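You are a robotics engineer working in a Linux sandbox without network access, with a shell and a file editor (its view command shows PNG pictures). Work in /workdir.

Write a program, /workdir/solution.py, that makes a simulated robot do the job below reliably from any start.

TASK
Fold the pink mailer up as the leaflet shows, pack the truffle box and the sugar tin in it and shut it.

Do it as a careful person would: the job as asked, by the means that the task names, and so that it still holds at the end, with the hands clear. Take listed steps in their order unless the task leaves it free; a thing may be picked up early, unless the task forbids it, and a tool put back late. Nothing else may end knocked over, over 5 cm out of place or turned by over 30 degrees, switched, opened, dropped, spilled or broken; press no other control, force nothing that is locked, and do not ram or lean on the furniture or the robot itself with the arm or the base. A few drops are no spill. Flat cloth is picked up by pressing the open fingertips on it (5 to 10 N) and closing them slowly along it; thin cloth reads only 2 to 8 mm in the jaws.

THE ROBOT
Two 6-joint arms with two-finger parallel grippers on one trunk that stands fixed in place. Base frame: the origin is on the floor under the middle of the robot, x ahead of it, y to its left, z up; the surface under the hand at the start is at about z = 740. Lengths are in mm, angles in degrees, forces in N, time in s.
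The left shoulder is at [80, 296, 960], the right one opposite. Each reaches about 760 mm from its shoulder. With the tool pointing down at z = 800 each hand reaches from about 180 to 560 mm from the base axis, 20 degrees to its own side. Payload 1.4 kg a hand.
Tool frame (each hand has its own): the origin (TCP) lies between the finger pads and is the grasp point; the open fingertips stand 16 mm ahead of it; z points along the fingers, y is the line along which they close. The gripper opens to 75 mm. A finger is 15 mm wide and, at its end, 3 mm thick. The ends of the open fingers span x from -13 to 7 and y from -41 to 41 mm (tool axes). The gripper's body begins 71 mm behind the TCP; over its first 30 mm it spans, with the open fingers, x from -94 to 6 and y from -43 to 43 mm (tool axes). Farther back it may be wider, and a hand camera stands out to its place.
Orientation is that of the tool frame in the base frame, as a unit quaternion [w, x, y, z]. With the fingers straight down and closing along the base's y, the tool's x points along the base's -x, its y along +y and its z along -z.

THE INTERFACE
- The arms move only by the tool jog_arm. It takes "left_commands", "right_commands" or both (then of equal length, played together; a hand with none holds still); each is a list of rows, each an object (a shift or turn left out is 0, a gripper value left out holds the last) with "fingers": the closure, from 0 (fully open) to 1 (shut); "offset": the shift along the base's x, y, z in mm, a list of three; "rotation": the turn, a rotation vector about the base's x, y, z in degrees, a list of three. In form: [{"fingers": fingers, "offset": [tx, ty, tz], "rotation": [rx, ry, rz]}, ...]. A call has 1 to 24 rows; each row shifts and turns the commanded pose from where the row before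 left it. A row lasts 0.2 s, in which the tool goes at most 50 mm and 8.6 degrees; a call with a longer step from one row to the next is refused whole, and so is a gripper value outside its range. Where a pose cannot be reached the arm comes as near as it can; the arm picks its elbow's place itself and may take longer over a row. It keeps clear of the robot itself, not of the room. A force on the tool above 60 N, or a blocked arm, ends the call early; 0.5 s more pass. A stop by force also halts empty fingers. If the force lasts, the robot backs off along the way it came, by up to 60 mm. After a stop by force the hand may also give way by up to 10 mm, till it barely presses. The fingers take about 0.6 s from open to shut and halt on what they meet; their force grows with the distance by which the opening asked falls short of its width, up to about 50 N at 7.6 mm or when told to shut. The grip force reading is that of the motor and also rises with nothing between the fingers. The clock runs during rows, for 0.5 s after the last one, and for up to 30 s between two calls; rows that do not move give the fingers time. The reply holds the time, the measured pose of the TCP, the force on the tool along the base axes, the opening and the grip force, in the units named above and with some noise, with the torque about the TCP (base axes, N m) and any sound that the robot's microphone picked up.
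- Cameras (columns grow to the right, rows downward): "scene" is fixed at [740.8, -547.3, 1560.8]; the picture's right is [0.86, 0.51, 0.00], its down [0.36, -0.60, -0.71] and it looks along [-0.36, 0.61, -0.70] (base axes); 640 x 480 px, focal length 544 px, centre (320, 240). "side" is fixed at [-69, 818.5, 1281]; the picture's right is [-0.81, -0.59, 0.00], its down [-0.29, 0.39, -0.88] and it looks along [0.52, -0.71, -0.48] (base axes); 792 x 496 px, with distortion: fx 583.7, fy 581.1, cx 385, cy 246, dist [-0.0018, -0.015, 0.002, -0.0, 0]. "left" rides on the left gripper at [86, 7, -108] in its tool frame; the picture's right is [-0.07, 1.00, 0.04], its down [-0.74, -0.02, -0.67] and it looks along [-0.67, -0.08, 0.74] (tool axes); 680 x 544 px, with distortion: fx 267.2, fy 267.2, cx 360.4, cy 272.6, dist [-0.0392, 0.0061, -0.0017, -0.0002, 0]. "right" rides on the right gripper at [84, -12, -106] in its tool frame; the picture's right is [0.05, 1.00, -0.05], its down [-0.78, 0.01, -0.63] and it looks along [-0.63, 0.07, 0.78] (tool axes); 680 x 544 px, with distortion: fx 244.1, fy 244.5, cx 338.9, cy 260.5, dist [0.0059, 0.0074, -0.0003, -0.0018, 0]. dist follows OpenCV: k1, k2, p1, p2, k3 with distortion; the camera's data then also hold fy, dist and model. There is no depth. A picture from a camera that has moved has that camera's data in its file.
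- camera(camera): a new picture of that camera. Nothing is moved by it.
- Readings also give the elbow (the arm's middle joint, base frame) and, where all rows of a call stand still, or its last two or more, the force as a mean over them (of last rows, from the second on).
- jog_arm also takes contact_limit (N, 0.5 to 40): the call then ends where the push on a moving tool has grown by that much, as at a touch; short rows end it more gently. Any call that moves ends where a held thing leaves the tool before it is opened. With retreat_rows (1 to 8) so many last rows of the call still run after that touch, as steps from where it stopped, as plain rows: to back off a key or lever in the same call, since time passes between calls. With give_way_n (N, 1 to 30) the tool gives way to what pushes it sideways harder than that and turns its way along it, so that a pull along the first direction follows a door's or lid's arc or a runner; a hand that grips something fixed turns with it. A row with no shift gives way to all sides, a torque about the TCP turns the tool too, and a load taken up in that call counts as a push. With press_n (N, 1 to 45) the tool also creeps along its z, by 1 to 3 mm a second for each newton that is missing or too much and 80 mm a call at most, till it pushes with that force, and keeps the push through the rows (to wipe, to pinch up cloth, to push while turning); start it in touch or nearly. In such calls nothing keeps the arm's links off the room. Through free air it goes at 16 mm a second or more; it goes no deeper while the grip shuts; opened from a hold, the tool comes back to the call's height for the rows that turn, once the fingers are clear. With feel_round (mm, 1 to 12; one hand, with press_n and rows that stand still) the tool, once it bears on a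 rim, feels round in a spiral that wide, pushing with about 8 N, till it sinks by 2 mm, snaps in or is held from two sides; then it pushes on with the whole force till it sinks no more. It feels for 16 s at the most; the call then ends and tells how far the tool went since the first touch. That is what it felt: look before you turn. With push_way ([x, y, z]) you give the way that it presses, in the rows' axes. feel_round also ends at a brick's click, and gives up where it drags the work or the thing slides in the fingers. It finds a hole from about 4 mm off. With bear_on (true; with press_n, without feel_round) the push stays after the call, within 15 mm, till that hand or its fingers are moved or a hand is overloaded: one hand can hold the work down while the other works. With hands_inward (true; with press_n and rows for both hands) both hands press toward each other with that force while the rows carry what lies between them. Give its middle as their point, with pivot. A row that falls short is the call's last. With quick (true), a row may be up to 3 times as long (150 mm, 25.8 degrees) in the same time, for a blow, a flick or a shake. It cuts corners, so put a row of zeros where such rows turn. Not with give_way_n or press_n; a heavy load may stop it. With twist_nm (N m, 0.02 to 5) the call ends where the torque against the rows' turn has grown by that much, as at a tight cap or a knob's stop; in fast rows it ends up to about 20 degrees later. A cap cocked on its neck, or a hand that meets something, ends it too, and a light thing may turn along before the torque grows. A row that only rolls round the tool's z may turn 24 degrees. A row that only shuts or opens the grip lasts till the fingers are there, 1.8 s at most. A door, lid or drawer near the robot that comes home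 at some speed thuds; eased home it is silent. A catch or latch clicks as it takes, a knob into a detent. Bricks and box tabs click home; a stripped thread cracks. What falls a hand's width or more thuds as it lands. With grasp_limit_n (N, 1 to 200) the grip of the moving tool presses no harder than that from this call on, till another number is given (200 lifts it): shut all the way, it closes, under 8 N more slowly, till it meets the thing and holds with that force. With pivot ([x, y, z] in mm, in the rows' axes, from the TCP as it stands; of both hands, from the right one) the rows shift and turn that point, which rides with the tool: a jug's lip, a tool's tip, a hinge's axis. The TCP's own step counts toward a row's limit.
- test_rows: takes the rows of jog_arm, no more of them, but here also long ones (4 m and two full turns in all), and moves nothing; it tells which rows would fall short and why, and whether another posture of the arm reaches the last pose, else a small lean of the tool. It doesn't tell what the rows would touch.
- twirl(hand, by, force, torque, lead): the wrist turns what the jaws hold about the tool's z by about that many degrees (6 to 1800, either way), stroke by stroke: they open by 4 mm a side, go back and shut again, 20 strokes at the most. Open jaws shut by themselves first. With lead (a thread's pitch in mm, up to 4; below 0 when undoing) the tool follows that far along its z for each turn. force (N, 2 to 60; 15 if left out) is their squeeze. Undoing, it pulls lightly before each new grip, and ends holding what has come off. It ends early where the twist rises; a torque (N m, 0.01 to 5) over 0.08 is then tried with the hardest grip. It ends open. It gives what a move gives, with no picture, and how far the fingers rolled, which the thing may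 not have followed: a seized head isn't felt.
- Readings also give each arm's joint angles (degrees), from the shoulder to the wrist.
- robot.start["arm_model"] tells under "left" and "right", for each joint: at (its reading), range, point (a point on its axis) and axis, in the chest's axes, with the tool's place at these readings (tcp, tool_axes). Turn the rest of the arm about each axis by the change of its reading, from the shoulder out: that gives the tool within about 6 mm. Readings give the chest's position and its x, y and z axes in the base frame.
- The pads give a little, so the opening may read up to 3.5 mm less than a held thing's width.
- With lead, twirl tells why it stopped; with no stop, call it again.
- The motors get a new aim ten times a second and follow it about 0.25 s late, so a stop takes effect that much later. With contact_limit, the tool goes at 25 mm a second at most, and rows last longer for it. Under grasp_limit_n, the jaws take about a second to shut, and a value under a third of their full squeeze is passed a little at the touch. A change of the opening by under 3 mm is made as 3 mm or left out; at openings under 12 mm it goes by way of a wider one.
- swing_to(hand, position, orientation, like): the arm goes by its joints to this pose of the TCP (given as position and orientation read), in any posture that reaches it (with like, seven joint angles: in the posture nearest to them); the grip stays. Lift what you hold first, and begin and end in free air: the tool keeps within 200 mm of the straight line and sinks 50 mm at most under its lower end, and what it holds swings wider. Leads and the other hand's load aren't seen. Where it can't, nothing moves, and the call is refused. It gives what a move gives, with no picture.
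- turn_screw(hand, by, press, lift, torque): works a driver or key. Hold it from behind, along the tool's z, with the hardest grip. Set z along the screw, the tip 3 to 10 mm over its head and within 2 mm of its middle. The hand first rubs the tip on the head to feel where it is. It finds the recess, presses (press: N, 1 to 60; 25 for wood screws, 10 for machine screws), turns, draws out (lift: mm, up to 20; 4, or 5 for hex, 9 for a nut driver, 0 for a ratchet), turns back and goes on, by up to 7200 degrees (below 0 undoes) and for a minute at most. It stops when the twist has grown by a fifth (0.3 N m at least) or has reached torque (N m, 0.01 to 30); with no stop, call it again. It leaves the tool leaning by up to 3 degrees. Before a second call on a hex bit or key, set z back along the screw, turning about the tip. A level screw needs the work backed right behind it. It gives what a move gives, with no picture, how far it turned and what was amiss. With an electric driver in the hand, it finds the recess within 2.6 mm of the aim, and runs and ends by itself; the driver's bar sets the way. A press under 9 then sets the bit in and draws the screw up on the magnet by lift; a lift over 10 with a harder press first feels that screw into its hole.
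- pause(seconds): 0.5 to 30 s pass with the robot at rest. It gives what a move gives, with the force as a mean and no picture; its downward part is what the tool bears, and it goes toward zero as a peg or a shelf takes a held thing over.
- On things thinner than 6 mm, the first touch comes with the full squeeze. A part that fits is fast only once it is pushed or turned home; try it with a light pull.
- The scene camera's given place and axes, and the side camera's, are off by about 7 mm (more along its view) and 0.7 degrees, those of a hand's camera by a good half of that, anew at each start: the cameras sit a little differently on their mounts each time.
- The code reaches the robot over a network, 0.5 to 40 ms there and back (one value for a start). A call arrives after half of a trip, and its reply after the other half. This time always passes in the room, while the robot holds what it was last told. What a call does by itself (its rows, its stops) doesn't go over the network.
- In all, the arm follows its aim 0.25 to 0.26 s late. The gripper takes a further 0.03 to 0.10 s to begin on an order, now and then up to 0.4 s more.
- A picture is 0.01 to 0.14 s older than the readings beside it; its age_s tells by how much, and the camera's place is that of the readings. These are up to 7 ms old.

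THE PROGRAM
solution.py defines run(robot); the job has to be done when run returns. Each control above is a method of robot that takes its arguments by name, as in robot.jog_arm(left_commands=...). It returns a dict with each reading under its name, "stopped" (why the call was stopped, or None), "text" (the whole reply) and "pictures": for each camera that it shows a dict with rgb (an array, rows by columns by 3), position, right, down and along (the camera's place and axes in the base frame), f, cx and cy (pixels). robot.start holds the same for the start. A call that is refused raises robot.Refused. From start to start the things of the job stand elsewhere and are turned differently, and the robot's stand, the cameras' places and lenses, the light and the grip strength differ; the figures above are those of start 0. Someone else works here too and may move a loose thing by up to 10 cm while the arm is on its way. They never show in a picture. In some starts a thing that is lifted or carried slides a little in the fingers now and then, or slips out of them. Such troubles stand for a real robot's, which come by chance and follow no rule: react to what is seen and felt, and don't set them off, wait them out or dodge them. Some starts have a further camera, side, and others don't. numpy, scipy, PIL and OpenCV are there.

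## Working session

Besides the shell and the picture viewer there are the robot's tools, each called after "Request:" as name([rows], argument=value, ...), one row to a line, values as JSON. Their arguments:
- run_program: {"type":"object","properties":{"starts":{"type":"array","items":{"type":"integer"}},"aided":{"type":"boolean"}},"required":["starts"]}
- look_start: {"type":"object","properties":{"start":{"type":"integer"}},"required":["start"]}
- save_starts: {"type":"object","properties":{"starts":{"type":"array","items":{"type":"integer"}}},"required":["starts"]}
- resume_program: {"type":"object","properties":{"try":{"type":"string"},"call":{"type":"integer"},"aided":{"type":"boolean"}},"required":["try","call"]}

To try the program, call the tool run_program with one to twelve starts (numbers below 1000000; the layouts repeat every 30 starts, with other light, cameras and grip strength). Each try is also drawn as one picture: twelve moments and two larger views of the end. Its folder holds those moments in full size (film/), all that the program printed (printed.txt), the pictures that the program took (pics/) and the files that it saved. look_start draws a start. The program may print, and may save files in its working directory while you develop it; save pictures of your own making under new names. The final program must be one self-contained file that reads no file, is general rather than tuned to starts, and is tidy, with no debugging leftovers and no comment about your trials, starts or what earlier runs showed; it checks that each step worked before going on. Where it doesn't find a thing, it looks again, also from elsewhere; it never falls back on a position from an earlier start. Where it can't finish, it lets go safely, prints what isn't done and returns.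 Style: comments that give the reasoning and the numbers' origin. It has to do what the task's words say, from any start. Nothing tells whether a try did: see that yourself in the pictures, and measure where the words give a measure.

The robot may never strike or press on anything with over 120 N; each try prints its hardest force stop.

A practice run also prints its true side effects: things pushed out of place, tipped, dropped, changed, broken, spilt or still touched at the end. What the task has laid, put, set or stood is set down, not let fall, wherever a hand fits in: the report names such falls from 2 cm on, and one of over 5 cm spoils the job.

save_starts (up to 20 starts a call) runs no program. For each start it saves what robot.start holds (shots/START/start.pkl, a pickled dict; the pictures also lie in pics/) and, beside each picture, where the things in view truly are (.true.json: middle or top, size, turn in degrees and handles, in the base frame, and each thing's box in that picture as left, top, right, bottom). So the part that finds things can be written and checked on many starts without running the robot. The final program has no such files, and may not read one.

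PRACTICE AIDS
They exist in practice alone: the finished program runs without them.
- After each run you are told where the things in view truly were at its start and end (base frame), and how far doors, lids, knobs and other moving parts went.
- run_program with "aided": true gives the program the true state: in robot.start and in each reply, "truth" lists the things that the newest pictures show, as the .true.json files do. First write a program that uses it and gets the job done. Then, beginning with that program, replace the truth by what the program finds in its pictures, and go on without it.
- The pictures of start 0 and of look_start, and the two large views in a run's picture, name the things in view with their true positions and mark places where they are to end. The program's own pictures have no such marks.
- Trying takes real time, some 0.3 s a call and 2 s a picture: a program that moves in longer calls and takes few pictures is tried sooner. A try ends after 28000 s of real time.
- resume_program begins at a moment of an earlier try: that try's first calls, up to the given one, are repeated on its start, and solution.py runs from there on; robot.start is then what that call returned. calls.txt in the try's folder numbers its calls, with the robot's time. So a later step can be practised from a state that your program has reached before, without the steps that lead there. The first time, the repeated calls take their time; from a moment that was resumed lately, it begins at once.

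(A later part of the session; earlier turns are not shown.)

```bash
cd /workdir; cat src/h_strokes.py src/k_lid.py src/m_job.py
```

```text
# ------------------------------------------------------------------------------------------------
# Working with one hand while the other holds.  A stroke is a list of stages: an aim for the working
# hand, and the mailer as it is then.  A plan makes a stroke for a mailer.
# ------------------------------------------------------------------------------------------------


def choose(options, room_of, enough=6):
    """The first of the options that leaves enough room, or else the one that leaves most."""
    best = (-np.inf, None)
    for option in options:
        least = np.inf
        for room in room_of(option):
            least = min(least, room)
            if least <= best[0]:
                break
        best = max(best, (least, option), key=lambda entry: entry[0])
        if best[0] >= enough:
            break
    explain(*best) if best[0] < enough else 0
    if best[0] < -4:
        raise Trouble("the hands find no room")
    return best[1]


def presses(rig, arm, point, force, gap):
    """Ways for a hand to press the card down with both fingertips at a point."""
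    for lean, turn in itertools.product((15, 28, 40), (0, 25, -25, 45, -45, 75, -75)):
        toward = heading(arm_root(arm.side) - point) + turn
        press = Aim(point, tool_axes(toward, lean * vec(cos(toward), sin(toward))), gap, (6.5, 0, 16), -force * EZ)
        if rig.room(arm, press) > 0:
            yield press


def floor_holds(rig, arm, stages, rows=(0, 12, 24, -20, 33), columns=(0, 20, -20, 45, -45, 70, -70), gaps=(40, 70)):
    """Holds on the flat card, each after the aim that leads to it.  Those near the line of the stroke's push
    come first; with open jaws and 30 N a hold stands about 1 N m of twist."""
    points = [rig.mailer.point(x * arm.sign, y, HALF_CARD) for y in rows for x in columns]
    twists = [max(abs(np.cross(aim.point - point, aim.force)[2]) for aim, _ in stages) for point in points]
    force = 12 + 1.4 * max(norm(aim.force) for aim, _ in stages)
    for twist, point in sorted(zip(twists, points), key=lambda entry: entry[0]):
        for press in presses(rig, arm, point, force, gaps[-1] if twist > 500 else gaps[0]) if twist < 1100 else ():
            yield press.slack(30 * EZ), press


def side_panels(side):
    return [f"{side} {part}" for part in ("outer wall", "wall top", "inner wall", "front ear", "back ear")]


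def wall_grip(mailer, side, gap, lift=0, lean=0):
    """Jaws astride a side wall, the outer finger along its outside, the palm just on its top."""
    sign = SIDES[side]
    return Aim(mailer.point(sign * (OUTER_X + HALF_CARD), -34, 72 + lift),
               mailer.axes @ rot_y(sign * lean) @ tool_axes(-90, (0, -40)), gap, PALM - sign * max(gap, ROLLED_WALL) / 2 * EY)


def wall_holds(rig, arm, stages):
    """The hold on a finished side wall."""
    hold = wall_grip(rig.mailer, arm.side, ROLLED_WALL - 2.5).but(force=-12 * EZ)
    yield hold.slack(70 * EZ - 30 * hold.axes[:, 2]).but(gap=44), hold


def rim_holds(rig, arm, stages):
    """Both fingertips on a side wall's top, with the hand leaning out of the lid's way."""
    for lean, row in itertools.product((52, 47, 58), (-22, -30)):
        axes = rig.mailer.axes @ tool_axes(90 - 90 * arm.sign, (lean * arm.sign, 0))
        hold = Aim(rig.mailer.point(91 * arm.sign, row, WALL_HEIGHT), axes, 44, (7, 0, 16), -18 * EZ)
        yield hold.slack(rig.mailer.way(12 * arm.sign, 0, 20)), hold


def coarse_first(stroke):
    """The stages in the order in which room is checked: the ends, then ever more between."""
    return [stroke[0], stroke[-1], *(stroke[k] for k in sorted(range(1, len(stroke) - 1), key=lambda k: -(k & -k)))]


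def set_up(rig, arm, plans, touching, holds=floor_holds, creases=()):
    """Picks a plan and brings the hand to its start.  The other hand takes hold of the mailer, unless it
    already holds it.  Gives the stroke's aims, for the mailer as it is seen from there."""
    holder, before = rig.other(arm), rig.mailer
    holding = holder.aim.force.any()

    def options():
        for plan in plans:
            stages = coarse_first(plan(before))
            if all(rig.room(arm, aim, None, state, touching) > -4 for aim, state in stages):
                for above, hold in [(holder.aim, holder.aim)] if holding else holds(rig, holder, stages):
                    yield plan, stages, above, hold

    def room_of(option):
        _, stages, above, hold = option
        yield from (rig.room(arm, aim, braced(hold, aim), state, touching) for aim, state in stages)
        if not holding:
            yield from (rig.room(holder, above, aim, state) for aim, state in stages[:2])
            astride = hold.but(gap=above.gap)
            held = side_panels(holder.side) if hold.gap != above.gap else ()
            yield from (rig.room(holder, braced(astride, aim).but(8 * EZ * bool(held)), None, state) for aim, state in stages)

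    plan, stages, above, hold = choose(options(), room_of)
    note(plan.keywords, place(inverse(before.pose), hold.point)[:2], before.axes.T @ hold.axes[:, 2] * 10)
    if holding:
        rig.travel(arm, stages[0][0])
        look(rig, arm, creases=creases)
    else:
        rig.bring({holder: above, arm: stages[0][0]})
        look(rig, arm, holder, creases=creases)
        if not is_at(rig, before.pose, 2.5):
            raise Trouble("the mailer has moved")
        above, hold = (aim.carried(rig.mailer.pose @ inverse(before.pose)) for aim in (above, hold))
        holder.way_out = [hold.slack(), hold.slack().but(gap=above.gap), above]
        rig.move(holder, *holder.way_out[::-1], hold, speed=15)
    return [aim for aim, _ in plan(rig.mailer)]


def braced(hold, aim):
    """The hold, pushing against the working hand: the card slides easily on the table."""
    return hold.but(force=vec(*-0.7 * aim.force[:2], hold.force[2])) if aim.force.any() or hold.force[:2].any() else hold


def work(rig, arm, *aims, **options):
    holder = rig.other(arm)
    rig.follow({arm: aims, holder: [braced(holder.aim, aim) for aim in aims]}, **options)


def drive(rig, arm, aims, parts, most, **options):
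    """Works through the aims in some parts.  Creases differ, so the push that was missing at the end of one
    part, up to `most`, is added in the next."""
    ways, extra = [unit(way + 1e-9) for way in np.gradient([aim.point for aim in aims], axis=0)], 0
    for part in [*np.array_split(range(len(aims)), parts), [-1]]:
        work(rig, arm, *(aims[k].but(force=aims[k].force + extra * ways[k]) for k in part), **options)
        extra = np.clip((arm.push - aims[part[-1]].force) @ ways[part[-1]], 0, most)
        if CHUNK: show(rig, arm); truth(rig, arm.side)


def let_go(rig, holder):
    way_out, holder.way_out = holder.way_out, []
    rig.move(holder, *way_out, speed=20)


def finish_stroke(rig, arm, expected):
    """Lets go, and measures the creases that are expected to have come to rest at new angles."""
    let_go(rig, rig.other(arm))
    for name, angle in expected.items():
        rig.mailer = rig.mailer.bent(name, angle)
    look(rig, arm, rig.other(arm), creases=list(expected))




# ------------------------------------------------------------------------------------------------
# The lid.
# ------------------------------------------------------------------------------------------------


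def curl_stroke(mailer, name, across, along, slant, camera_side, turn, last):
    """Takes an upright flap by its faces and twists it round its crease by `turn`, which spares the lid's
    own crease.  From there the outer fingertip pushes it on.  The fingers slant from the direction `along`."""
    panel = PANEL[name]
    z, x = along * cos(slant) - panel.away * sin(slant), camera_side * (panel.away * cos(slant) + along * sin(slant))
    hand = np.c_[x, np.cross(z, x), z]

    def stage(angle, gap, off=0, push=None):
        state = mailer.folded({name: angle})
        axes = mailer.folded({name: min(angle, turn)}).frame(name)[:3, :3] @ hand
        if push is None:
            return Aim(state.point(*panel.spot(42, across) + HALF_CARD * EZ, on=name) - off * axes[:, 2], axes, gap), state
        force = state.way(0, 0, push * crease_torque(mailer, name, angle) / 46, on=name)
        return Aim(state.point(*panel.spot(46, across), on=name), axes, gap, TIP - hand[2, 1] * gap / 2 * EY, force), state

    first, rest = min(mailer.angles[name], turn), 0.58 * last
    return [stage(first, 36, 45), stage(first, 36), *(stage(angle, 0) for angle in steps(first, turn, 7)),
            *(stage(angle, 24, push=1) for angle in steps(turn, last, 7)),
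            *(stage(angle, 24, push=0) for angle in steps(last, rest, 10)), stage(rest, 30), stage(rest, 30, 48)]


def curl(rig, arm, name, plans, rest):
    start, astride, *aims = set_up(rig, arm, plans, [name], rim_holds)
    pushing = [k for k, aim in enumerate(aims) if aim.force.any()]
    rig.move(arm, start, astride, speed=15)
    rig.move(arm, aims[0], rest=3)
    show(rig, arm); show(rig, rig.other(arm)); truth(rig, "left", "right")
    work(rig, arm, *aims[:pushing[0]])
    show(rig, arm); truth(rig, "left", "right")
    work(rig, arm, aims[pushing[0]], *aims[pushing[0]:pushing[-1] + 1], speed=12)
    rig.robot.pause(seconds=6)
    show(rig, arm); truth(rig, "left", "right")
    work(rig, arm, *aims[pushing[-1] + 1:])
    finish_stroke(rig, arm, {"lid": 0, name: rest})


def crease_wing(rig, arm):
    name = f"{arm.side} lid wing"
    curl(rig, arm, name, (partial(curl_stroke, name=name, across=185, along=-EY, slant=slant, camera_side=1, turn=turn, last=160)
                          for slant in (56, 50, 62) for turn in (88, 78)), 93)


def crease_tuck(rig, arm):
    curl(rig, arm, "tuck flap", (partial(curl_stroke, name="tuck flap", across=across * arm.sign, along=-arm.sign * EX,
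                                         slant=slant, camera_side=-1, turn=turn, last=114)
                                 for turn in (78, 70) for slant in (45, 38) for across in (20, 0)), 64)


def closing_stroke(mailer, sign, across, lean):
    """The jaws straddle the corner between lid and tuck flap.  The front fingertip keeps the flap folded to 122
    degrees, since under 105 its end would land on the front wall; the rear one pulls the lid over.  Once the
    flap is 15 mm inside, the jaws open and the rear fingertip presses the lid home."""
    hand, lid, tuck = tool_axes(90 - 90 * sign, (lean * sign, 0)), PANEL["lid"], PANEL["tuck flap"]
    first, loose = mailer.angles["lid"], mailer.angles[tuck.name]

    def straddling(angle, fold):
        state, slant = mailer.folded({"lid": angle, tuck.name: fold}), 0.6 * angle
        on_flap = crease_torque(mailer, tuck.name, fold) / 34
        on_lid = (crease_torque(mailer, "lid", angle) - on_flap * (30 + lid.length * cos(fold))) / 90 * (angle > first)
        gap = 28.5 / cos(angle - slant) if angle > first else 34
        force = state.way(0, 0, on_flap, on=tuck.name) + state.way(0, 0, on_lid, on="lid")
        return Aim(state.point(*tuck.spot(30, across * sign), on=tuck.name), mailer.axes @ rot_x(slant) @ hand,
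                   gap, TIP - hand[1, 1] * gap / 2 * EY, force), state

    def pressing(angle, fold, slant, gap, force):
        state = mailer.folded({"lid": angle, tuck.name: fold})
        return Aim(state.point(*lid.spot(lid.length - 29, across * sign), on="lid"), mailer.axes @ rot_x(slant) @ hand,
                   gap, TIP + hand[1, 1] * gap / 2 * EY, state.way(0, 0, force, on="lid")), state

    shut, state = pressing(91, 90, 8, OPEN, 8)
    return [(straddling(first, loose)[0].but(30 * EZ), mailer), *(straddling(first, fold) for fold in steps(loose, 122, 10)),
            *(straddling(angle, 122) for angle in steps(first + 3, 70, 5)),
            pressing(72, 115, 40, 40, 3), pressing(77, 102, 30, OPEN, 3.5), pressing(84, 96, 18, OPEN, 3.5),
            pressing(90, 90, 8, OPEN, 3), (shut, state), (shut.slack(), state), (shut.slack(50 * EZ), state)]


def close_lid(rig, arm):
    plans = (partial(closing_stroke, sign=arm.sign, across=across, lean=lean) for lean in (30, 38) for across in (20, 40))
    aims = set_up(rig, arm, plans, ["lid", "tuck flap"], rim_holds)
    work(rig, arm, *aims[:-2], speed=10)
    rig.robot.pause(seconds=6)
    work(rig, arm, *aims[-2:], speed=10)
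    finish_stroke(rig, arm, {"lid": 91, "tuck flap": 90})


# ------------------------------------------------------------------------------------------------
# The job.  Each step has a test, made from what was last seen, heard or felt, and the next thing to
# do is always the first step that fails its test.
# ------------------------------------------------------------------------------------------------

ATTEMPTS = 5


class Step:
    """What to do, the test for its being done, and the creases that are in doubt if it goes wrong."""

    def __init__(self, text, action, is_done, creases=()):
        self.text, self.action, self.is_done, self.creases = text, action, is_done, creases
        self.attempts = 0


def job_steps(rig):
    def fold(verb, name, least, action, arm, others=()):
        creases = sorted([name, *others], key=INDEX.get)
        return Step(f"{verb} the {name}", partial(action, rig, arm), lambda: rig.mailer.bend(name) >= least, creases)

    for arm in rig.arms:
        yield fold("lift", f"{arm.side} back ear", 10, lift_back_ear, arm)
        yield fold("fold", f"{arm.side} back ear", 74, crease_back_ear, arm)
    yield fold("lift", "front wall", 10, lift_front_wall, rig.left)
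    yield fold("fold", "front wall", 76, crease_front_wall, rig.right)
    for arm in rig.arms:
        yield fold("fold", f"{arm.side} front ear", 74, crease_front_ear, arm, ["front wall"])
    for arm in rig.arms:
        yield fold("lift", f"{arm.side} inner wall", 22, crease_side, arm)
    for arm in rig.arms:
        yield fold("raise", f"{arm.side} outer wall", 36, raise_side, arm, [f"{arm.side} inner wall"])
    for arm in rig.arms[::-1]:
        yield Step(f"close the {arm.side} side", partial(close_side, rig, arm), partial(rig.latched.count, arm.side),
                   ["front wall", "back wall", f"{arm.side} outer wall", f"{arm.side} inner wall"])
    for name in (BOX, TIN):
        yield Step(f"pack the {name}", partial(pack, rig, name), partial(rig.packed.get, name))
    for arm in rig.arms[::-1]:
        yield fold("fold", f"{arm.side} lid wing", 83, crease_wing, arm, ["lid"])
    yield fold("fold", "tuck flap", 54, crease_tuck, rig.right, ["lid"])
    yield fold("shut", "lid", 87, close_lid, rig.right, ["tuck flap"])


def withdraw(rig, arm):
    """Stops pushing, opens the jaws unless they carry a good, and backs away from the card."""
    if arm.way_out:
        return let_go(rig, arm)
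    here = Aim(place(arm.pose, TIP), arm.pose[:3, :3], arm.told_gap)
    free = here.but(gap=max(here.gap, min(arm.gap + 24, OPEN)))
    ways = (length * unit(up * EZ - here.axes[:, 2]) for length in (90, 50, 20, 0) for up in (0.8, 0, 3))
    away = choose(map(free.but, ways), lambda aim: [arm.shape_at(aim)[2]])
    near = rig.mailer.distance(arm.shape_at(here)[0][:FINGERS]).min() < 20 or here.point[2] < rig.table + 25
    rig.move(arm, here, *([free, free, away] if near else []), speed=15, **({} if arm.load else {"grasp_limit_n": 200}))


def recover(rig, creases):
    """Frees the hands after a mishap and finds out how things stand."""
    for arm in rig.arms:
        if arm.load and not is_held(arm):
            rig.dropped[arm.load.name], arm.load = arm.load.carried(arm.pose), None
    clear_hands(rig)
    relocate(rig, creases)
    for good in list(rig.dropped.values()):
        find_dropped(rig, good)
        del rig.dropped[good.name]


def persist(action, *arguments):
    """Tries an action a few times, and passes on the last trouble."""
    for left in range(2, -1, -1):
        try:
            return action(*arguments)
        except Trouble as trouble:
            if not left:
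                raise
            print(f"Trying again: {trouble}.")


def do_job(rig, job):
    persist(survey, rig)
    while step := next((step for step in job if not step.is_done()), None):
        if step.attempts == ATTEMPTS:
            raise Trouble(f"{ATTEMPTS} attempts to {step.text} have failed")
        rig.attempt, step.attempts = step.attempts, step.attempts + 1
        try:
            settle(rig)
            step.action()
        except Trouble as trouble:
            print(f"Could not {step.text}: {trouble}.")
            persist(recover, rig, step.creases)


def clear_hands(rig):
    for arm in sorted(rig.arms, key=lambda arm: len(arm.way_out)):
        withdraw(rig, arm)
    for arm in rig.arms:
        if arm.load:
            set_down(rig, arm, arm.taken_at)
    rig.park(*rig.arms)


def run(robot):
    rig = Rig(robot)
    job = list(job_steps(rig))
    try:
        do_job(rig, job)
        print("The mailer is folded, packed and shut.")
    except (Trouble, robot.Refused) as trouble:
        undone = [step.text for step in job if not (rig.mailer and step.is_done())]
        print(f"Giving up: {trouble}. Not done: {', '.join(undone)}.")
    try:
        if rig.mailer:
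            persist(clear_hands, rig)
    except (Trouble, robot.Refused) as trouble:
        print(f"The hands could not be taken clear: {trouble}.")
```

View /workdir/runs/103_start13/film.png

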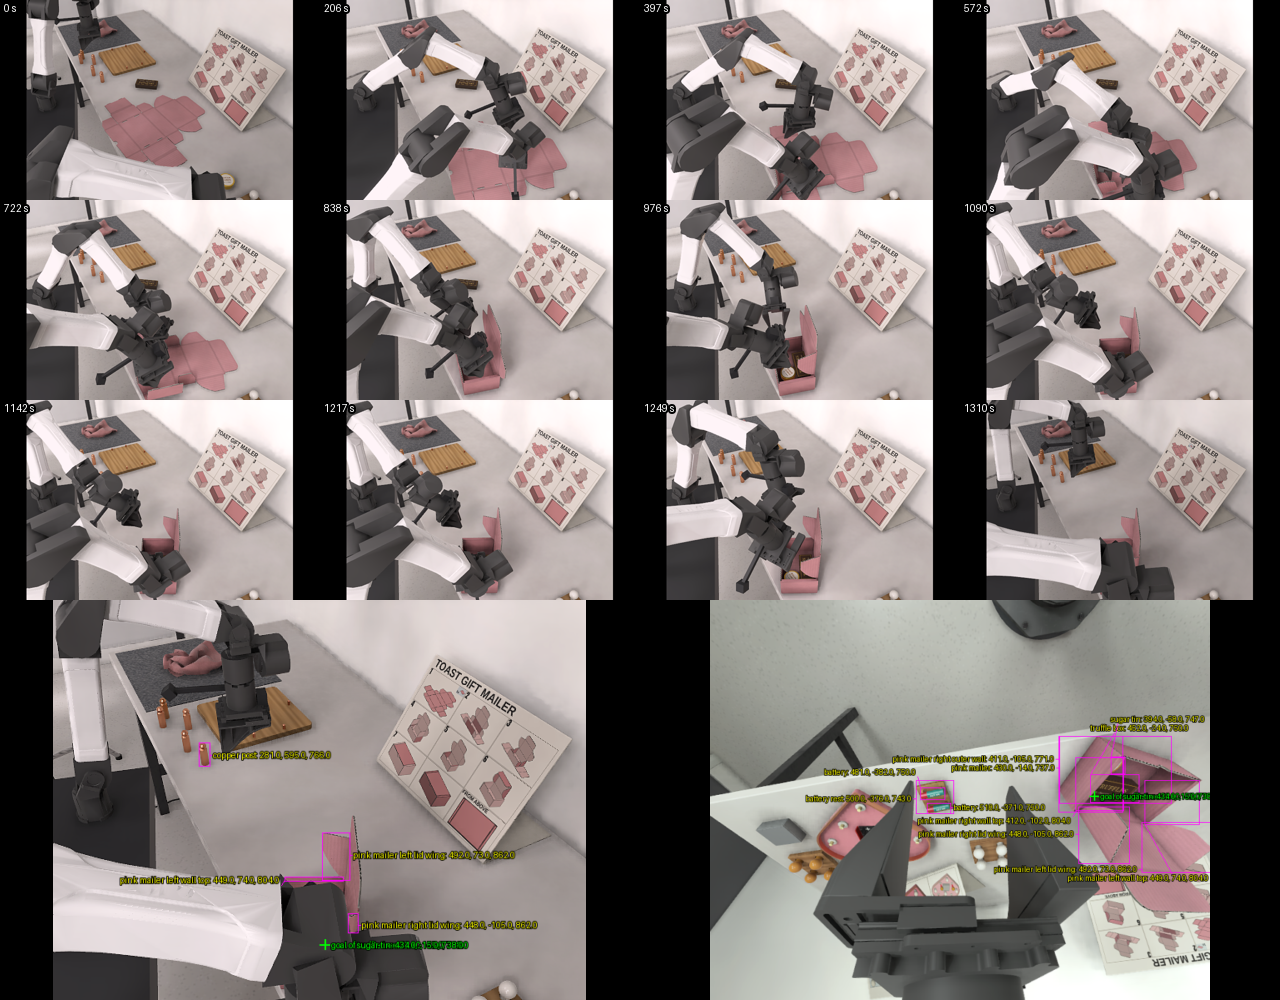

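```bash
cd /workdir; cat src/i_flaps.py
```

```text
# ------------------------------------------------------------------------------------------------
# Folding the tray.  The card keeps only a good half of any bend, somewhat more if it is held for some
# seconds.  So a flap that is to stand upright by itself has to be folded nearly flat first.
# ------------------------------------------------------------------------------------------------


def crease_torque(mailer, name, angle):
    """About what it takes (N mm) to bend a crease to this angle, as felt by the arm.  A crease is springy
    up to where it was bent before, a fresh one for 8 degrees, and it softens as it is bent farther."""
    rest = max(mailer.angles[name], 0)
    strength = PANEL[name].crease_length * np.interp(angle, (45, 110), (1.8, 1.0)) * (0.6 if "inner" in name else 1)
    return strength * np.clip((angle - rest) / ((30 if "inner" in name else 8) + 0.85 * rest), 0, 1)


def side_angles(side, outer, top, inner):
    return {f"{side} outer wall": outer, f"{side} wall top": top, f"{side} inner wall": inner}


def hook(mailer, arm, panel, tilt, pitch, gap=36):
    """Jaws that open across a crease on the table.  The aim's point is the tip of the outer finger's inner face."""
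    homeward = panel.axis * np.sign(mailer.way(*panel.axis) @ (arm_root(arm.side) - mailer.middle))
    axes = mailer.axes @ tool_axes(heading(homeward), tilt * panel.away + pitch * homeward)
    at = vec(2 + min(pitch, 4.5), math.copysign(gap / 2, axes[:, 1] @ mailer.way(*panel.away)), 16)
    return Aim(mailer.middle, axes, gap, at)


def scoop_stroke(mailer, arm, name, last, across, pitch, push):
    """A fingertip pushes on the cut edge of a flat flap and lifts it by friction."""
    panel, stages = PANEL[name], []
    spot, finger = panel.spot(panel.length, across), hook(mailer, arm, panel, 6, pitch)
    for angle in np.r_[0:10:2.5, steps(10, last, 5)]:
        state = mailer.folded({name: angle})
        force = state.way(*(crease_torque(mailer, name, angle) / panel.length * EZ - push * panel.away), on=name)
        stages.append((finger.but(point=state.point(*spot, on=name), force=force), state))
    # The flap follows the finger back, instead of snapping.
    behind, rest = mailer.way(*panel.away), mailer.folded({name: last / 2})
    back = [(aim.but(force=0.3 * aim.force), state) for aim, state in stages[::-2] if state.angles[name] > 0.6 * last]
    return [(stages[0][0].slack(8 * behind + 30 * EZ), mailer), *stages, *back,
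            (finger.but(point=rest.point(*spot, on=name) + 10 * behind + 30 * EZ), rest)]


def fold_stroke(mailer, arm, name, last, across, pitch, tilt):
    """A finger gets behind the edge of a flap that stands off the table, and folds it over."""
    panel, stages = PANEL[name], []
    for angle in steps(mailer.angles[name], last, 8):
        state, finger = mailer.folded({name: angle}), hook(mailer, arm, panel, np.interp(angle, (40, 90), (tilt, 12)), pitch)
        depth = min(15, 0.6 * panel.length * sin(min(angle, 90)))
        inward = finger.axes[:, 2] if angle < 78 else -state.way(*panel.away, on=name)
        force = state.way(0, 0, crease_torque(mailer, name, angle) / (panel.length - 8), on=name)
        stages.append((finger.but(point=state.point(*panel.spot(panel.length, across), on=name) + depth * inward,
                                  force=force), state))
    # The flap follows the finger back, instead of snapping up.
    back = [(aim.slack(), state) for aim, state in stages[::-2] if state.angles[name] > 0.6 * last]
    behind = stages[0][0].slack(mailer.way(*panel.away) * 10)
    return [(behind.but(30 * EZ), mailer), (behind, mailer), *stages, *back, (back[-1][0].but(35 * EZ), back[-1][1])]


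def holds_for(name):
    return partial(floor_holds, rows=(85, 40, 20)) if PANEL[name].parent == "back wall" else floor_holds


def scoop(rig, arm, name, last, acrosses, seconds):
    """Lifts a flat flap off the table.  That takes up to 3 N, so with a friction of 0.6 a push of 5 N.  From
    about 10 N on the soft fingertip rides up over the edge.  A further attempt tries another push."""
    push = (6.8, 8.4, 5.6, 10, 7.5)[rig.attempt % 5]
    plans = (partial(scoop_stroke, arm=arm, name=name, last=last, across=across, pitch=pitch, push=push)
             for pitch in (8, 0, 16, 24) for across in acrosses)
    start, at_edge, *aims = set_up(rig, arm, plans, [name], holds_for(name))
    highest = int(np.argmax([aim.point[2] for aim in aims[:-1]]))
    behind = rig.mailer.way(*PANEL[name].away)
    # The fingertip sticks to the table, so it may only just touch it on its way to the edge.
    outside = at_edge.slack(5 * behind)
    work(rig, arm, start, outside.but(6 * EZ), outside.but(-1.5 * EZ), speed=12)
    floor = np.clip((arm.point - outside.point)[2] - 1.5, -4, 0) * EZ
    work(rig, arm, at_edge.but(floor, force=at_edge.force - 2.5 * EZ), speed=4, rest=2)
    show(rig, arm)
    found = floor + behind * np.clip((arm.point - at_edge.point) @ behind, -5, 1)
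    drive(rig, arm, [aim.but(found) for aim in aims[:highest + 1]], 1, 1.5, speed=12)
    rig.robot.pause(seconds=seconds)
    work(rig, arm, *aims[highest + 1:], speed=20)
    finish_stroke(rig, arm, {name: 0.47 * last})


def fold_over(rig, arm, name, last, acrosses, seconds):
    """Folds a flap that stands off the table to the angle `last`, and keeps it there for a while."""
    plans = (partial(fold_stroke, arm=arm, name=name, last=last, across=across, pitch=pitch, tilt=tilt)
             for tilt in (12, 2) for pitch in (20, 35, 5) for across in acrosses[::-1])
    aims = set_up(rig, arm, plans, [name], holds_for(name))
    deepest = max(k for k, aim in enumerate(aims) if aim.force.any())
    work(rig, arm, *aims[:deepest + 1], speed=12)
    # Beyond 135 degrees the front wall's ears meet the sides, and each degree takes about a newton more.
    # The push slants as far as the table's friction allows, or the fingertip would slide toward the crease.
    down = rig.mailer.way(*-EZ - 0.25 * PANEL[name].away)
    while (missing := last - rig.mailer.angle_to(name, arm.point)) > 1 and arm.aim.force[2] > -34:
        rig.move(arm, arm.aim.but(force=arm.aim.force + np.clip(missing, 2, 10) * down))
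    rig.robot.pause(seconds=seconds)
    show(rig, arm); truth(rig, arm.side)
    work(rig, arm, *aims[deepest + 1:], speed=20)
    finish_stroke(rig, arm, {name: 0.6 * last})


def crease_front_wall(rig, arm):
    fold_over(rig, arm, "front wall", 154, [x * arm.sign for x in (26, 50)], 6)


def lift_back_ear(rig, arm):
    scoop(rig, arm, f"{arm.side} back ear", 50, [85], 1)


def crease_back_ear(rig, arm):
    fold_over(rig, arm, f"{arm.side} back ear", 148, [85], 5)


def crease_side(rig, arm):
    scoop(rig, arm, f"{arm.side} inner wall", 66, [0, -15], 6)


def raise_stroke(mailer, side, last, lean, slant):
    """Takes the inner wall by its faces and pulls the outer wall up by it, till the hand leans inward by `lean`."""
    outer, top, name = side_angles(side, 0, 0, 0)
    panel, fold = PANEL[name], mailer.angles[name]
    z, x = -panel.away * cos(slant) + EY * sin(slant), -EY * cos(slant) - panel.away * sin(slant)

    def stage(angle, gap, off=0, pull=0):
        state = mailer.folded({outer: angle, name: min(fold, 90 + lean - angle - mailer.angles[top])})
        point = state.point(*panel.spot(42, 0) + HALF_CARD * EZ - off * z, on=name)
        force = state.way(0, 0, pull * crease_torque(mailer, outer, angle) / (INNER_X - OUTER_X), on=outer)
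        return Aim(point, state.frame(name)[:3, :3] @ np.c_[x, np.cross(z, x), z], gap, force=force), state

    first, rest = mailer.angles[outer], 0.58 * last
    return [stage(first, 26, 40), stage(first, 26), *(stage(angle, 0, pull=1) for angle in steps(first, last, 6)),
            *(stage(angle, 0) for angle in steps(last - 8, rest, 8)), stage(rest, 36), stage(rest, 36), stage(rest, 36, 45)]


def raise_side(rig, arm):
    walls = list(side_angles(arm.side, 0, 0, 0))
    plans = (partial(raise_stroke, side=arm.side, last=88, lean=lean, slant=slant) for lean in (25, 15, 5) for slant in (10, 32))
    start, astride, *aims = set_up(rig, arm, plans, walls)
    highest = max(k for k, aim in enumerate(aims) if aim.force.any())
    rig.move(arm, start, astride, speed=15)
    rig.move(arm, aims[0], rest=3)
    drive(rig, arm, aims[:highest + 1], 3, 3)
    rig.robot.pause(seconds=6)
    work(rig, arm, *aims[highest + 1:])
    finish_stroke(rig, arm, {walls[0]: 49, walls[2]: rig.mailer.bend(walls[2])})


def turn_stroke(mailer, name, last, slant):
    """Takes an upright ear by its faces from above and turns it round its crease.  A pure twist does not
    tip the wall that it hangs on.  The wrist slants away from the crease."""
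    panel = PANEL[name]
    z, x = EY * cos(slant) - panel.away * sin(slant), -panel.away * cos(slant) - EY * sin(slant)

    def stage(angle, gap, off=0):
        state = mailer.folded({name: angle, panel.parent: min(mailer.angles[panel.parent], 92 if angle > 20 else 180)})
        axes = state.folded({name: max(angle, 0)}).frame(name)[:3, :3] @ np.c_[x, np.cross(z, x), z]
        return Aim(state.point(*panel.spot(40, -100) + HALF_CARD * EZ, on=name) - off * axes[:, 2], axes, gap), state

    # The wrist cannot turn much more than 150 degrees, so a flap that is bent backward is first pushed straight.
    first, rest = mailer.angles[name], 0.6 * last
    return [stage(first, 56, 50), stage(first, 56), stage(max(first, 0), 56),
            *(stage(angle, 0) for angle in np.r_[steps(max(first, 0), last, 7.5), steps(last, rest, 7.5)]),
            stage(rest, 24), stage(rest, 24), stage(rest, 24, 50)]


def crease_front_ear(rig, arm):
    name = f"{arm.side} front ear"
    plans = (partial(turn_stroke, name=name, last=150, slant=slant) for slant in (15, 22, 8, 0, 30))
    start, astride, straight, *aims = set_up(rig, arm, plans, [name], partial(floor_holds, columns=(70, 130)))
    deepest = int(np.argmax([norm(rotvec_of(aim.axes @ start.axes.T)) for aim in aims]))
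    rig.move(arm, start, astride, straight, speed=15)
    rig.move(arm, aims[0], rest=3)
    work(rig, arm, *aims[:deepest + 1])
    rig.robot.pause(seconds=6)
    show(rig, arm); truth(rig, arm.side)
    work(rig, arm, *aims[deepest + 1:])
    finish_stroke(rig, arm, {"front wall": min(rig.mailer.angles["front wall"], 92), name: 88})


def ear_grip(mailer, side, slant, angle, gap, off=0):
    """A stage with the jaws on a back ear, while the back wall stands at this angle.  For the first half
    of the way the ear swivels in the grip; then the hand turns with it, away from the lid."""
    ear = f"{side} back ear"
    state = mailer.folded({"back wall": angle, ear: np.interp(angle, (10, 45), (mailer.angles[ear], 90))})
    axes = mailer.axes @ tool_axes(-90, (0, -max(slant * (1 - angle / 96), angle - 48)))
    point = state.point(*PANEL[ear].spot(41, 102) + HALF_CARD * EZ, on=ear)
    return Aim(point - off * axes[:, 2], axes, gap, PAD), state


def tip_stroke(mailer, side, slant):
    """Tips the whole blank up by a back ear, round the front wall's crease.  Its weight adds 100 N mm."""
    crease = mailer.point(0, -WALL_Y, 0)

    def stage(angle, gap, off=0, pull=0):
        tipped = Mailer(motion(np.r_[0, 0, 0, mailer.way(angle, 0, 0)], crease) @ mailer.pose, mailer.angles | {"front wall": angle})
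        aim, state = ear_grip(tipped, side, slant, 0, gap, off)
        lever = np.cross(mailer.way(1, 0, 0), aim.point - crease)
        return aim.but(force=pull * lever / (lever @ lever) * (crease_torque(mailer, "front wall", angle) + 100)), state

    return [stage(0, 36, 45), stage(0, 36), *(stage(angle, 0, pull=1) for angle in steps(0, 40, 4)),
            *(stage(angle, 0) for angle in (30, 20, 10, 0)), stage(0, 30), stage(0, 30), stage(0, 30, 45)]


def lift_front_wall(rig, arm):
    """This crease is too long and stiff for a fingertip's friction.  So the wall is held down, and the rest lifted."""
    plans = (partial(tip_stroke, side=arm.side, slant=slant) for slant in (0, 8, 16, 24))
    start, astride, *aims = set_up(rig, arm, plans, [f"{arm.side} back ear"],
                                   partial(floor_holds, rows=(-92,), columns=(20, 45, 0, 60), gaps=(20,)))
    rig.move(arm, start, astride, speed=15)
    rig.move(arm, astride.but(gap=0), rest=3)
    drive(rig, arm, aims[:-7], 2, 2)
    rig.robot.pause(seconds=3)
    show(rig, arm); truth(rig, "scene")
    work(rig, arm, *aims[-7:-5])
    let_go(rig, rig.other(arm))
    rig.move(arm, *aims[-5:], speed=15)
    rig.mailer = rig.mailer.folded({"front wall": 18})
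    look(rig, *rig.arms, creases=["front wall"])


def pull_stroke(mailer, side, slant):
    """Pulls the back wall half way up by an ear.  The lid's weight and the swivelling add 250 N mm."""
    first, stages = max(mailer.angles["back wall"], 0), []
    for angle in steps(first, max(48, first + 4), 4):
        aim, state = ear_grip(mailer, side, slant, angle, 0)
        lever = np.cross(mailer.way(1, 0, 0), aim.point - mailer.point(0, WALL_Y, 0))
        stages.append((aim.but(force=lever / (lever @ lever) * (crease_torque(mailer, "back wall", angle) + 250)), state))
    return [ear_grip(mailer, side, slant, first, 36, 45), ear_grip(mailer, side, slant, first, 36), *stages]


def raise_back_wall(rig, arm):
    """Leaves the hand pushing a back ear down on the base.  That holds the back wall upright, and the tray too."""
    ear, half_way = f"{arm.side} back ear", max(48, rig.mailer.angles["back wall"] + 4)
    plans = (partial(pull_stroke, side=arm.side, slant=slant) for slant in (0, 8, 16, 24))
    start, astride, *aims = set_up(rig, arm, plans, [ear])
    rig.move(arm, start, astride, speed=15)
    rig.move(arm, astride.but(gap=0), rest=5, grasp_limit_n=16)
    drive(rig, arm, aims, 2, 4)
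    work(rig, arm, aims[-1].but(force=-5 * EZ), grasp_limit_n=200)
    rig.mailer = rig.mailer.folded({"back wall": half_way, ear: 90})
    let_go(rig, rig.other(arm))
    rig.park(rig.other(arm))
    # With the lid off the table there may be room for the tray at a better place.
    if not is_at(rig, goal := work_place(rig), 1.5):
        slide(rig, {arm: arm.aim}, moves_to(rig, goal))
    show(rig, arm); truth(rig, "scene")
    rig.move(arm, *(tilted(rig, arm.aim, angle, 12) for angle in steps(0, 92 - half_way, 6)))
    show(rig, arm); truth(rig, "scene")
    # With the ear on the base the wall leans in by 2 degrees, and the wings would be in the side walls' way.
    rig.move(arm, Aim(arm.point, arm.pose[:3, :3], 0, PAD, -6 * EZ))
    rig.mailer = rig.mailer.folded({"back wall": 92})
    hold_back_wall(rig, arm)
    show(rig, arm); truth(rig, "scene")


def tilted(rig, aim, angle, press):
    """An aim that is turned round the back wall's crease and presses down."""
    turn = motion(np.r_[0, 0, 0, rig.mailer.way(angle, 0, 0)], rig.mailer.point(0, WALL_Y, 0))
    return aim.carried(turn).but(force=-press * EZ)


def hold_back_wall(rig, arm):
    hold = tilted(rig, arm.aim, 88 - rig.mailer.angles["back wall"], 7)
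    rig.move(arm, hold, speed=4)
    rig.mailer = rig.mailer.folded({"back wall": 88})
    arm.way_out = [hold.slack(), *[hold.slack().but(gap=30)] * 2, hold.slack(-50 * hold.axes[:, 2]).but(gap=30)]


def plumb_stroke(mailer, side, lean):
    """Takes the front wall between the jaws for a moment, which leaves it at 88 degrees.  The side's top
    only fits if it stands between 86 (else the ear is too high) and 90."""
    sign, state = SIDES[side], mailer.folded({"front wall": 88})
    axes = mailer.axes @ tool_axes(90 - 90 * sign, (lean * sign, -2))
    grip = Aim(state.point(55 * sign, -114, 0, on="front wall"), axes, 0, PAD)
    return [(grip.but(-40 * axes[:, 2], gap=36), mailer), (grip.but(gap=36), mailer), (grip, state)]


def plumb_walls(rig, arm):
    plans = (partial(plumb_stroke, side=arm.side, lean=lean) for lean in (10, 16, 22, 30))
    start, astride, grip = set_up(rig, arm, plans, ["front wall"], creases=["back wall"])
    debug("back wall", rig.mailer.angles["back wall"]); truth(rig, "scene")
    for _ in range(3):
        if abs(rig.mailer.angles["back wall"] - 87.5) < 2:
            break
        hold_back_wall(rig, rig.other(arm))
        look(rig, arm, creases=["back wall"])
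        debug("back wall", rig.mailer.angles["back wall"]); truth(rig, "scene")
    rig.move(arm, start, astride, grip, speed=15, rest=2)
    rig.move(arm, astride, astride, start)
    rig.mailer = rig.mailer.folded({"front wall": min(rig.mailer.angles["front wall"], 88)})


def roll_stroke(mailer, side, across, slant):
    """One finger pushes a side up till it leans on the front and back walls, and wipes it over the ears.
    With the other finger behind the outer wall the hand then rolls the inner wall down."""
    walls = list(side_angles(side, 0, 0, 0))
    sign, first, panel = SIDES[side], vec(*(mailer.angles[wall] for wall in walls)), PANEL[walls[2]]

    def stage(angles, off=(0, 0)):
        state, fold = mailer.folded(side_angles(side, *angles)), angles[1] + angles[2]
        # Far from the creases the push would fold them before the outer wall is up.
        radius, lean = np.interp(fold, (50, 130, 160), (22, 38, 52)), np.interp(sum(angles), (80, 190, 255), (35, 28, 0))
        late = np.clip((fold - 70) / 70, 0, 1)
        point = state.point(*panel.spot(radius + off[0], across + (6 - across) * late) - off[1] * EZ, on=panel.name)
        behind = OUTER_X + HALF_CARD + np.interp(fold, (80, 100, 130), (25, 0, 2))
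        gap = min(OPEN, (behind - sign * place(inverse(mailer.pose), point)[0]) / cos(lean)) if fold > 75 else OPEN
        push = np.interp(angles[1] - first[1], (0, 12), (0, 125)) / (radius + 5) * np.interp(fold, (110, 140), (1, 0))
        force = state.way(*push * (EZ + 0.4 * panel.away), on=panel.name) - 2 * late * EZ
        axes = mailer.axes @ rot_y(sign * lean) @ tool_axes(-90, (0, -slant - (40 - slant) * late))
        return Aim(point, axes, gap, (6, sign * gap / 2, 16), force), state

    corners = [*np.maximum.accumulate([first, (90, first[1] + 6, first[2] + 12), (90, 16, 66), (90, 16, 130)]), (90, 55, 125)]
    return [stage(first, (70, 18)), stage(first, (0, 18)), stage(first),
            *(stage(angles) for leg in zip(corners, corners[1:]) for angles in steps(*leg, 8)[1:])]


def roll_side(rig, arm):
    plans = (partial(roll_stroke, side=arm.side, across=across, slant=slant) for across in (20, 14) for slant in (42, 45))
    aims = set_up(rig, arm, plans, side_panels(arm.side), wall_holds)
    work(rig, arm, *aims, aims[-1].but(gap=0, at=aims[-1].at * vec(1, 0, 1) + arm.sign * ROLLED_WALL / 2 * EY), speed=16, rest=2)
    show(rig, arm); truth(rig, arm.side)
    rig.mailer = rig.mailer.folded(side_angles(arm.side, 90, 90, 90))


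def palm_press(rig, arm, force, cant):
    """The palm presses on the rolled wall.  Shut jaws would take the load off it, so they are ajar and canted:
    a push that acts farther in makes the inner fingertip, 60 mm lower, hold the inner wall with the force
    `cant`.  Some forward push keeps the commanded hand away from the robot's body."""
    grip = wall_grip(rig.mailer, arm.side, 14, lean=-4)
    point = rig.mailer.point((87 - 60 * cant / force) * arm.sign, -38, WALL_HEIGHT)
    options = (Aim(point, grip.axes, grip.gap, place(inverse(grip.pose), point),
                   force * rig.mailer.way(-0.3 * share * arm.sign, share, -1)) for share in steps(0.1, 0.3, 0.02))
    return choose(options, lambda aim: [arm.shape_at(aim)[2]], enough=2)


def latch_side(rig, arm):
    """The roll leaves the wall's top steep and the tabs short of their slots.  It takes some 40 N on the top
    to make both click home."""
    heard, astride = rig.clicks, wall_grip(rig.mailer, arm.side, 14)
    rig.move(arm, astride.but(6 * EZ), astride.but(force=-8 * EZ), speed=5, rest=1)
    for force, cant in ((44, 13), (48, 17), (48, 10), (50, 22), (50, 14)):
        rig.move(arm, wall_grip(rig.mailer, arm.side, 0).but(force=-8 * EZ), rest=2)
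        truth(rig, arm.side)
        rig.move(arm, palm_press(rig, arm, 10, 10), rest=2)
        rig.move(arm, palm_press(rig, arm, force, cant), speed=15, rest=6)
        show(rig, arm); truth(rig, arm.side)
        if rig.clicks < heard + 2:
            rig.move(arm, *(palm_press(rig, arm, force, less) for less in np.linspace(cant, 0, 23)))
            show(rig, arm); truth(rig, arm.side)
        rig.move(arm, astride.but(force=-8 * EZ))
        if rig.clicks >= heard + 2:
            break
    free = wall_grip(rig.mailer, arm.side, 0).but(gap=44)
    rig.move(arm, astride, free, free.but(10 * EZ), free.but(70 * EZ - 30 * free.axes[:, 2]))
    if rig.clicks < heard + 2:
        raise Trouble(f"the tabs of the {arm.side} wall did not click")
    rig.latched.append(arm.side)


def astride_stroke(mailer, side):
    grip = wall_grip(mailer, side, 44, 8)
    return [(grip.but(70 * EZ - 30 * grip.axes[:, 2]), mailer), (grip, mailer)]


def close_side(rig, arm):
    """Until one side is closed, the other hand has to keep the back wall up."""
    holder = rig.other(arm)
    if rig.mailer.bend(f"{arm.side} inner wall") > 155:
        holds = wall_holds if rig.latched else floor_holds
        rig.move(arm, *set_up(rig, arm, [partial(astride_stroke, side=arm.side)], side_panels(arm.side), holds))
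    else:
        if not rig.latched:
            raise_back_wall(rig, holder)
            plumb_walls(rig, arm)
        roll_side(rig, arm)
    latch_side(rig, arm)
    if holder.side in rig.latched:  # Now that the walls are square, the first side's top can be pressed level.
        rig.move(holder, palm_press(rig, holder, 12, 4), palm_press(rig, holder, 30, 4), speed=15, rest=4)
    rig.mailer = rig.mailer.folded(dict.fromkeys(["front wall", "back wall", *side_panels(arm.side)], 90))
    finish_stroke(rig, arm, {"lid": 0})
```

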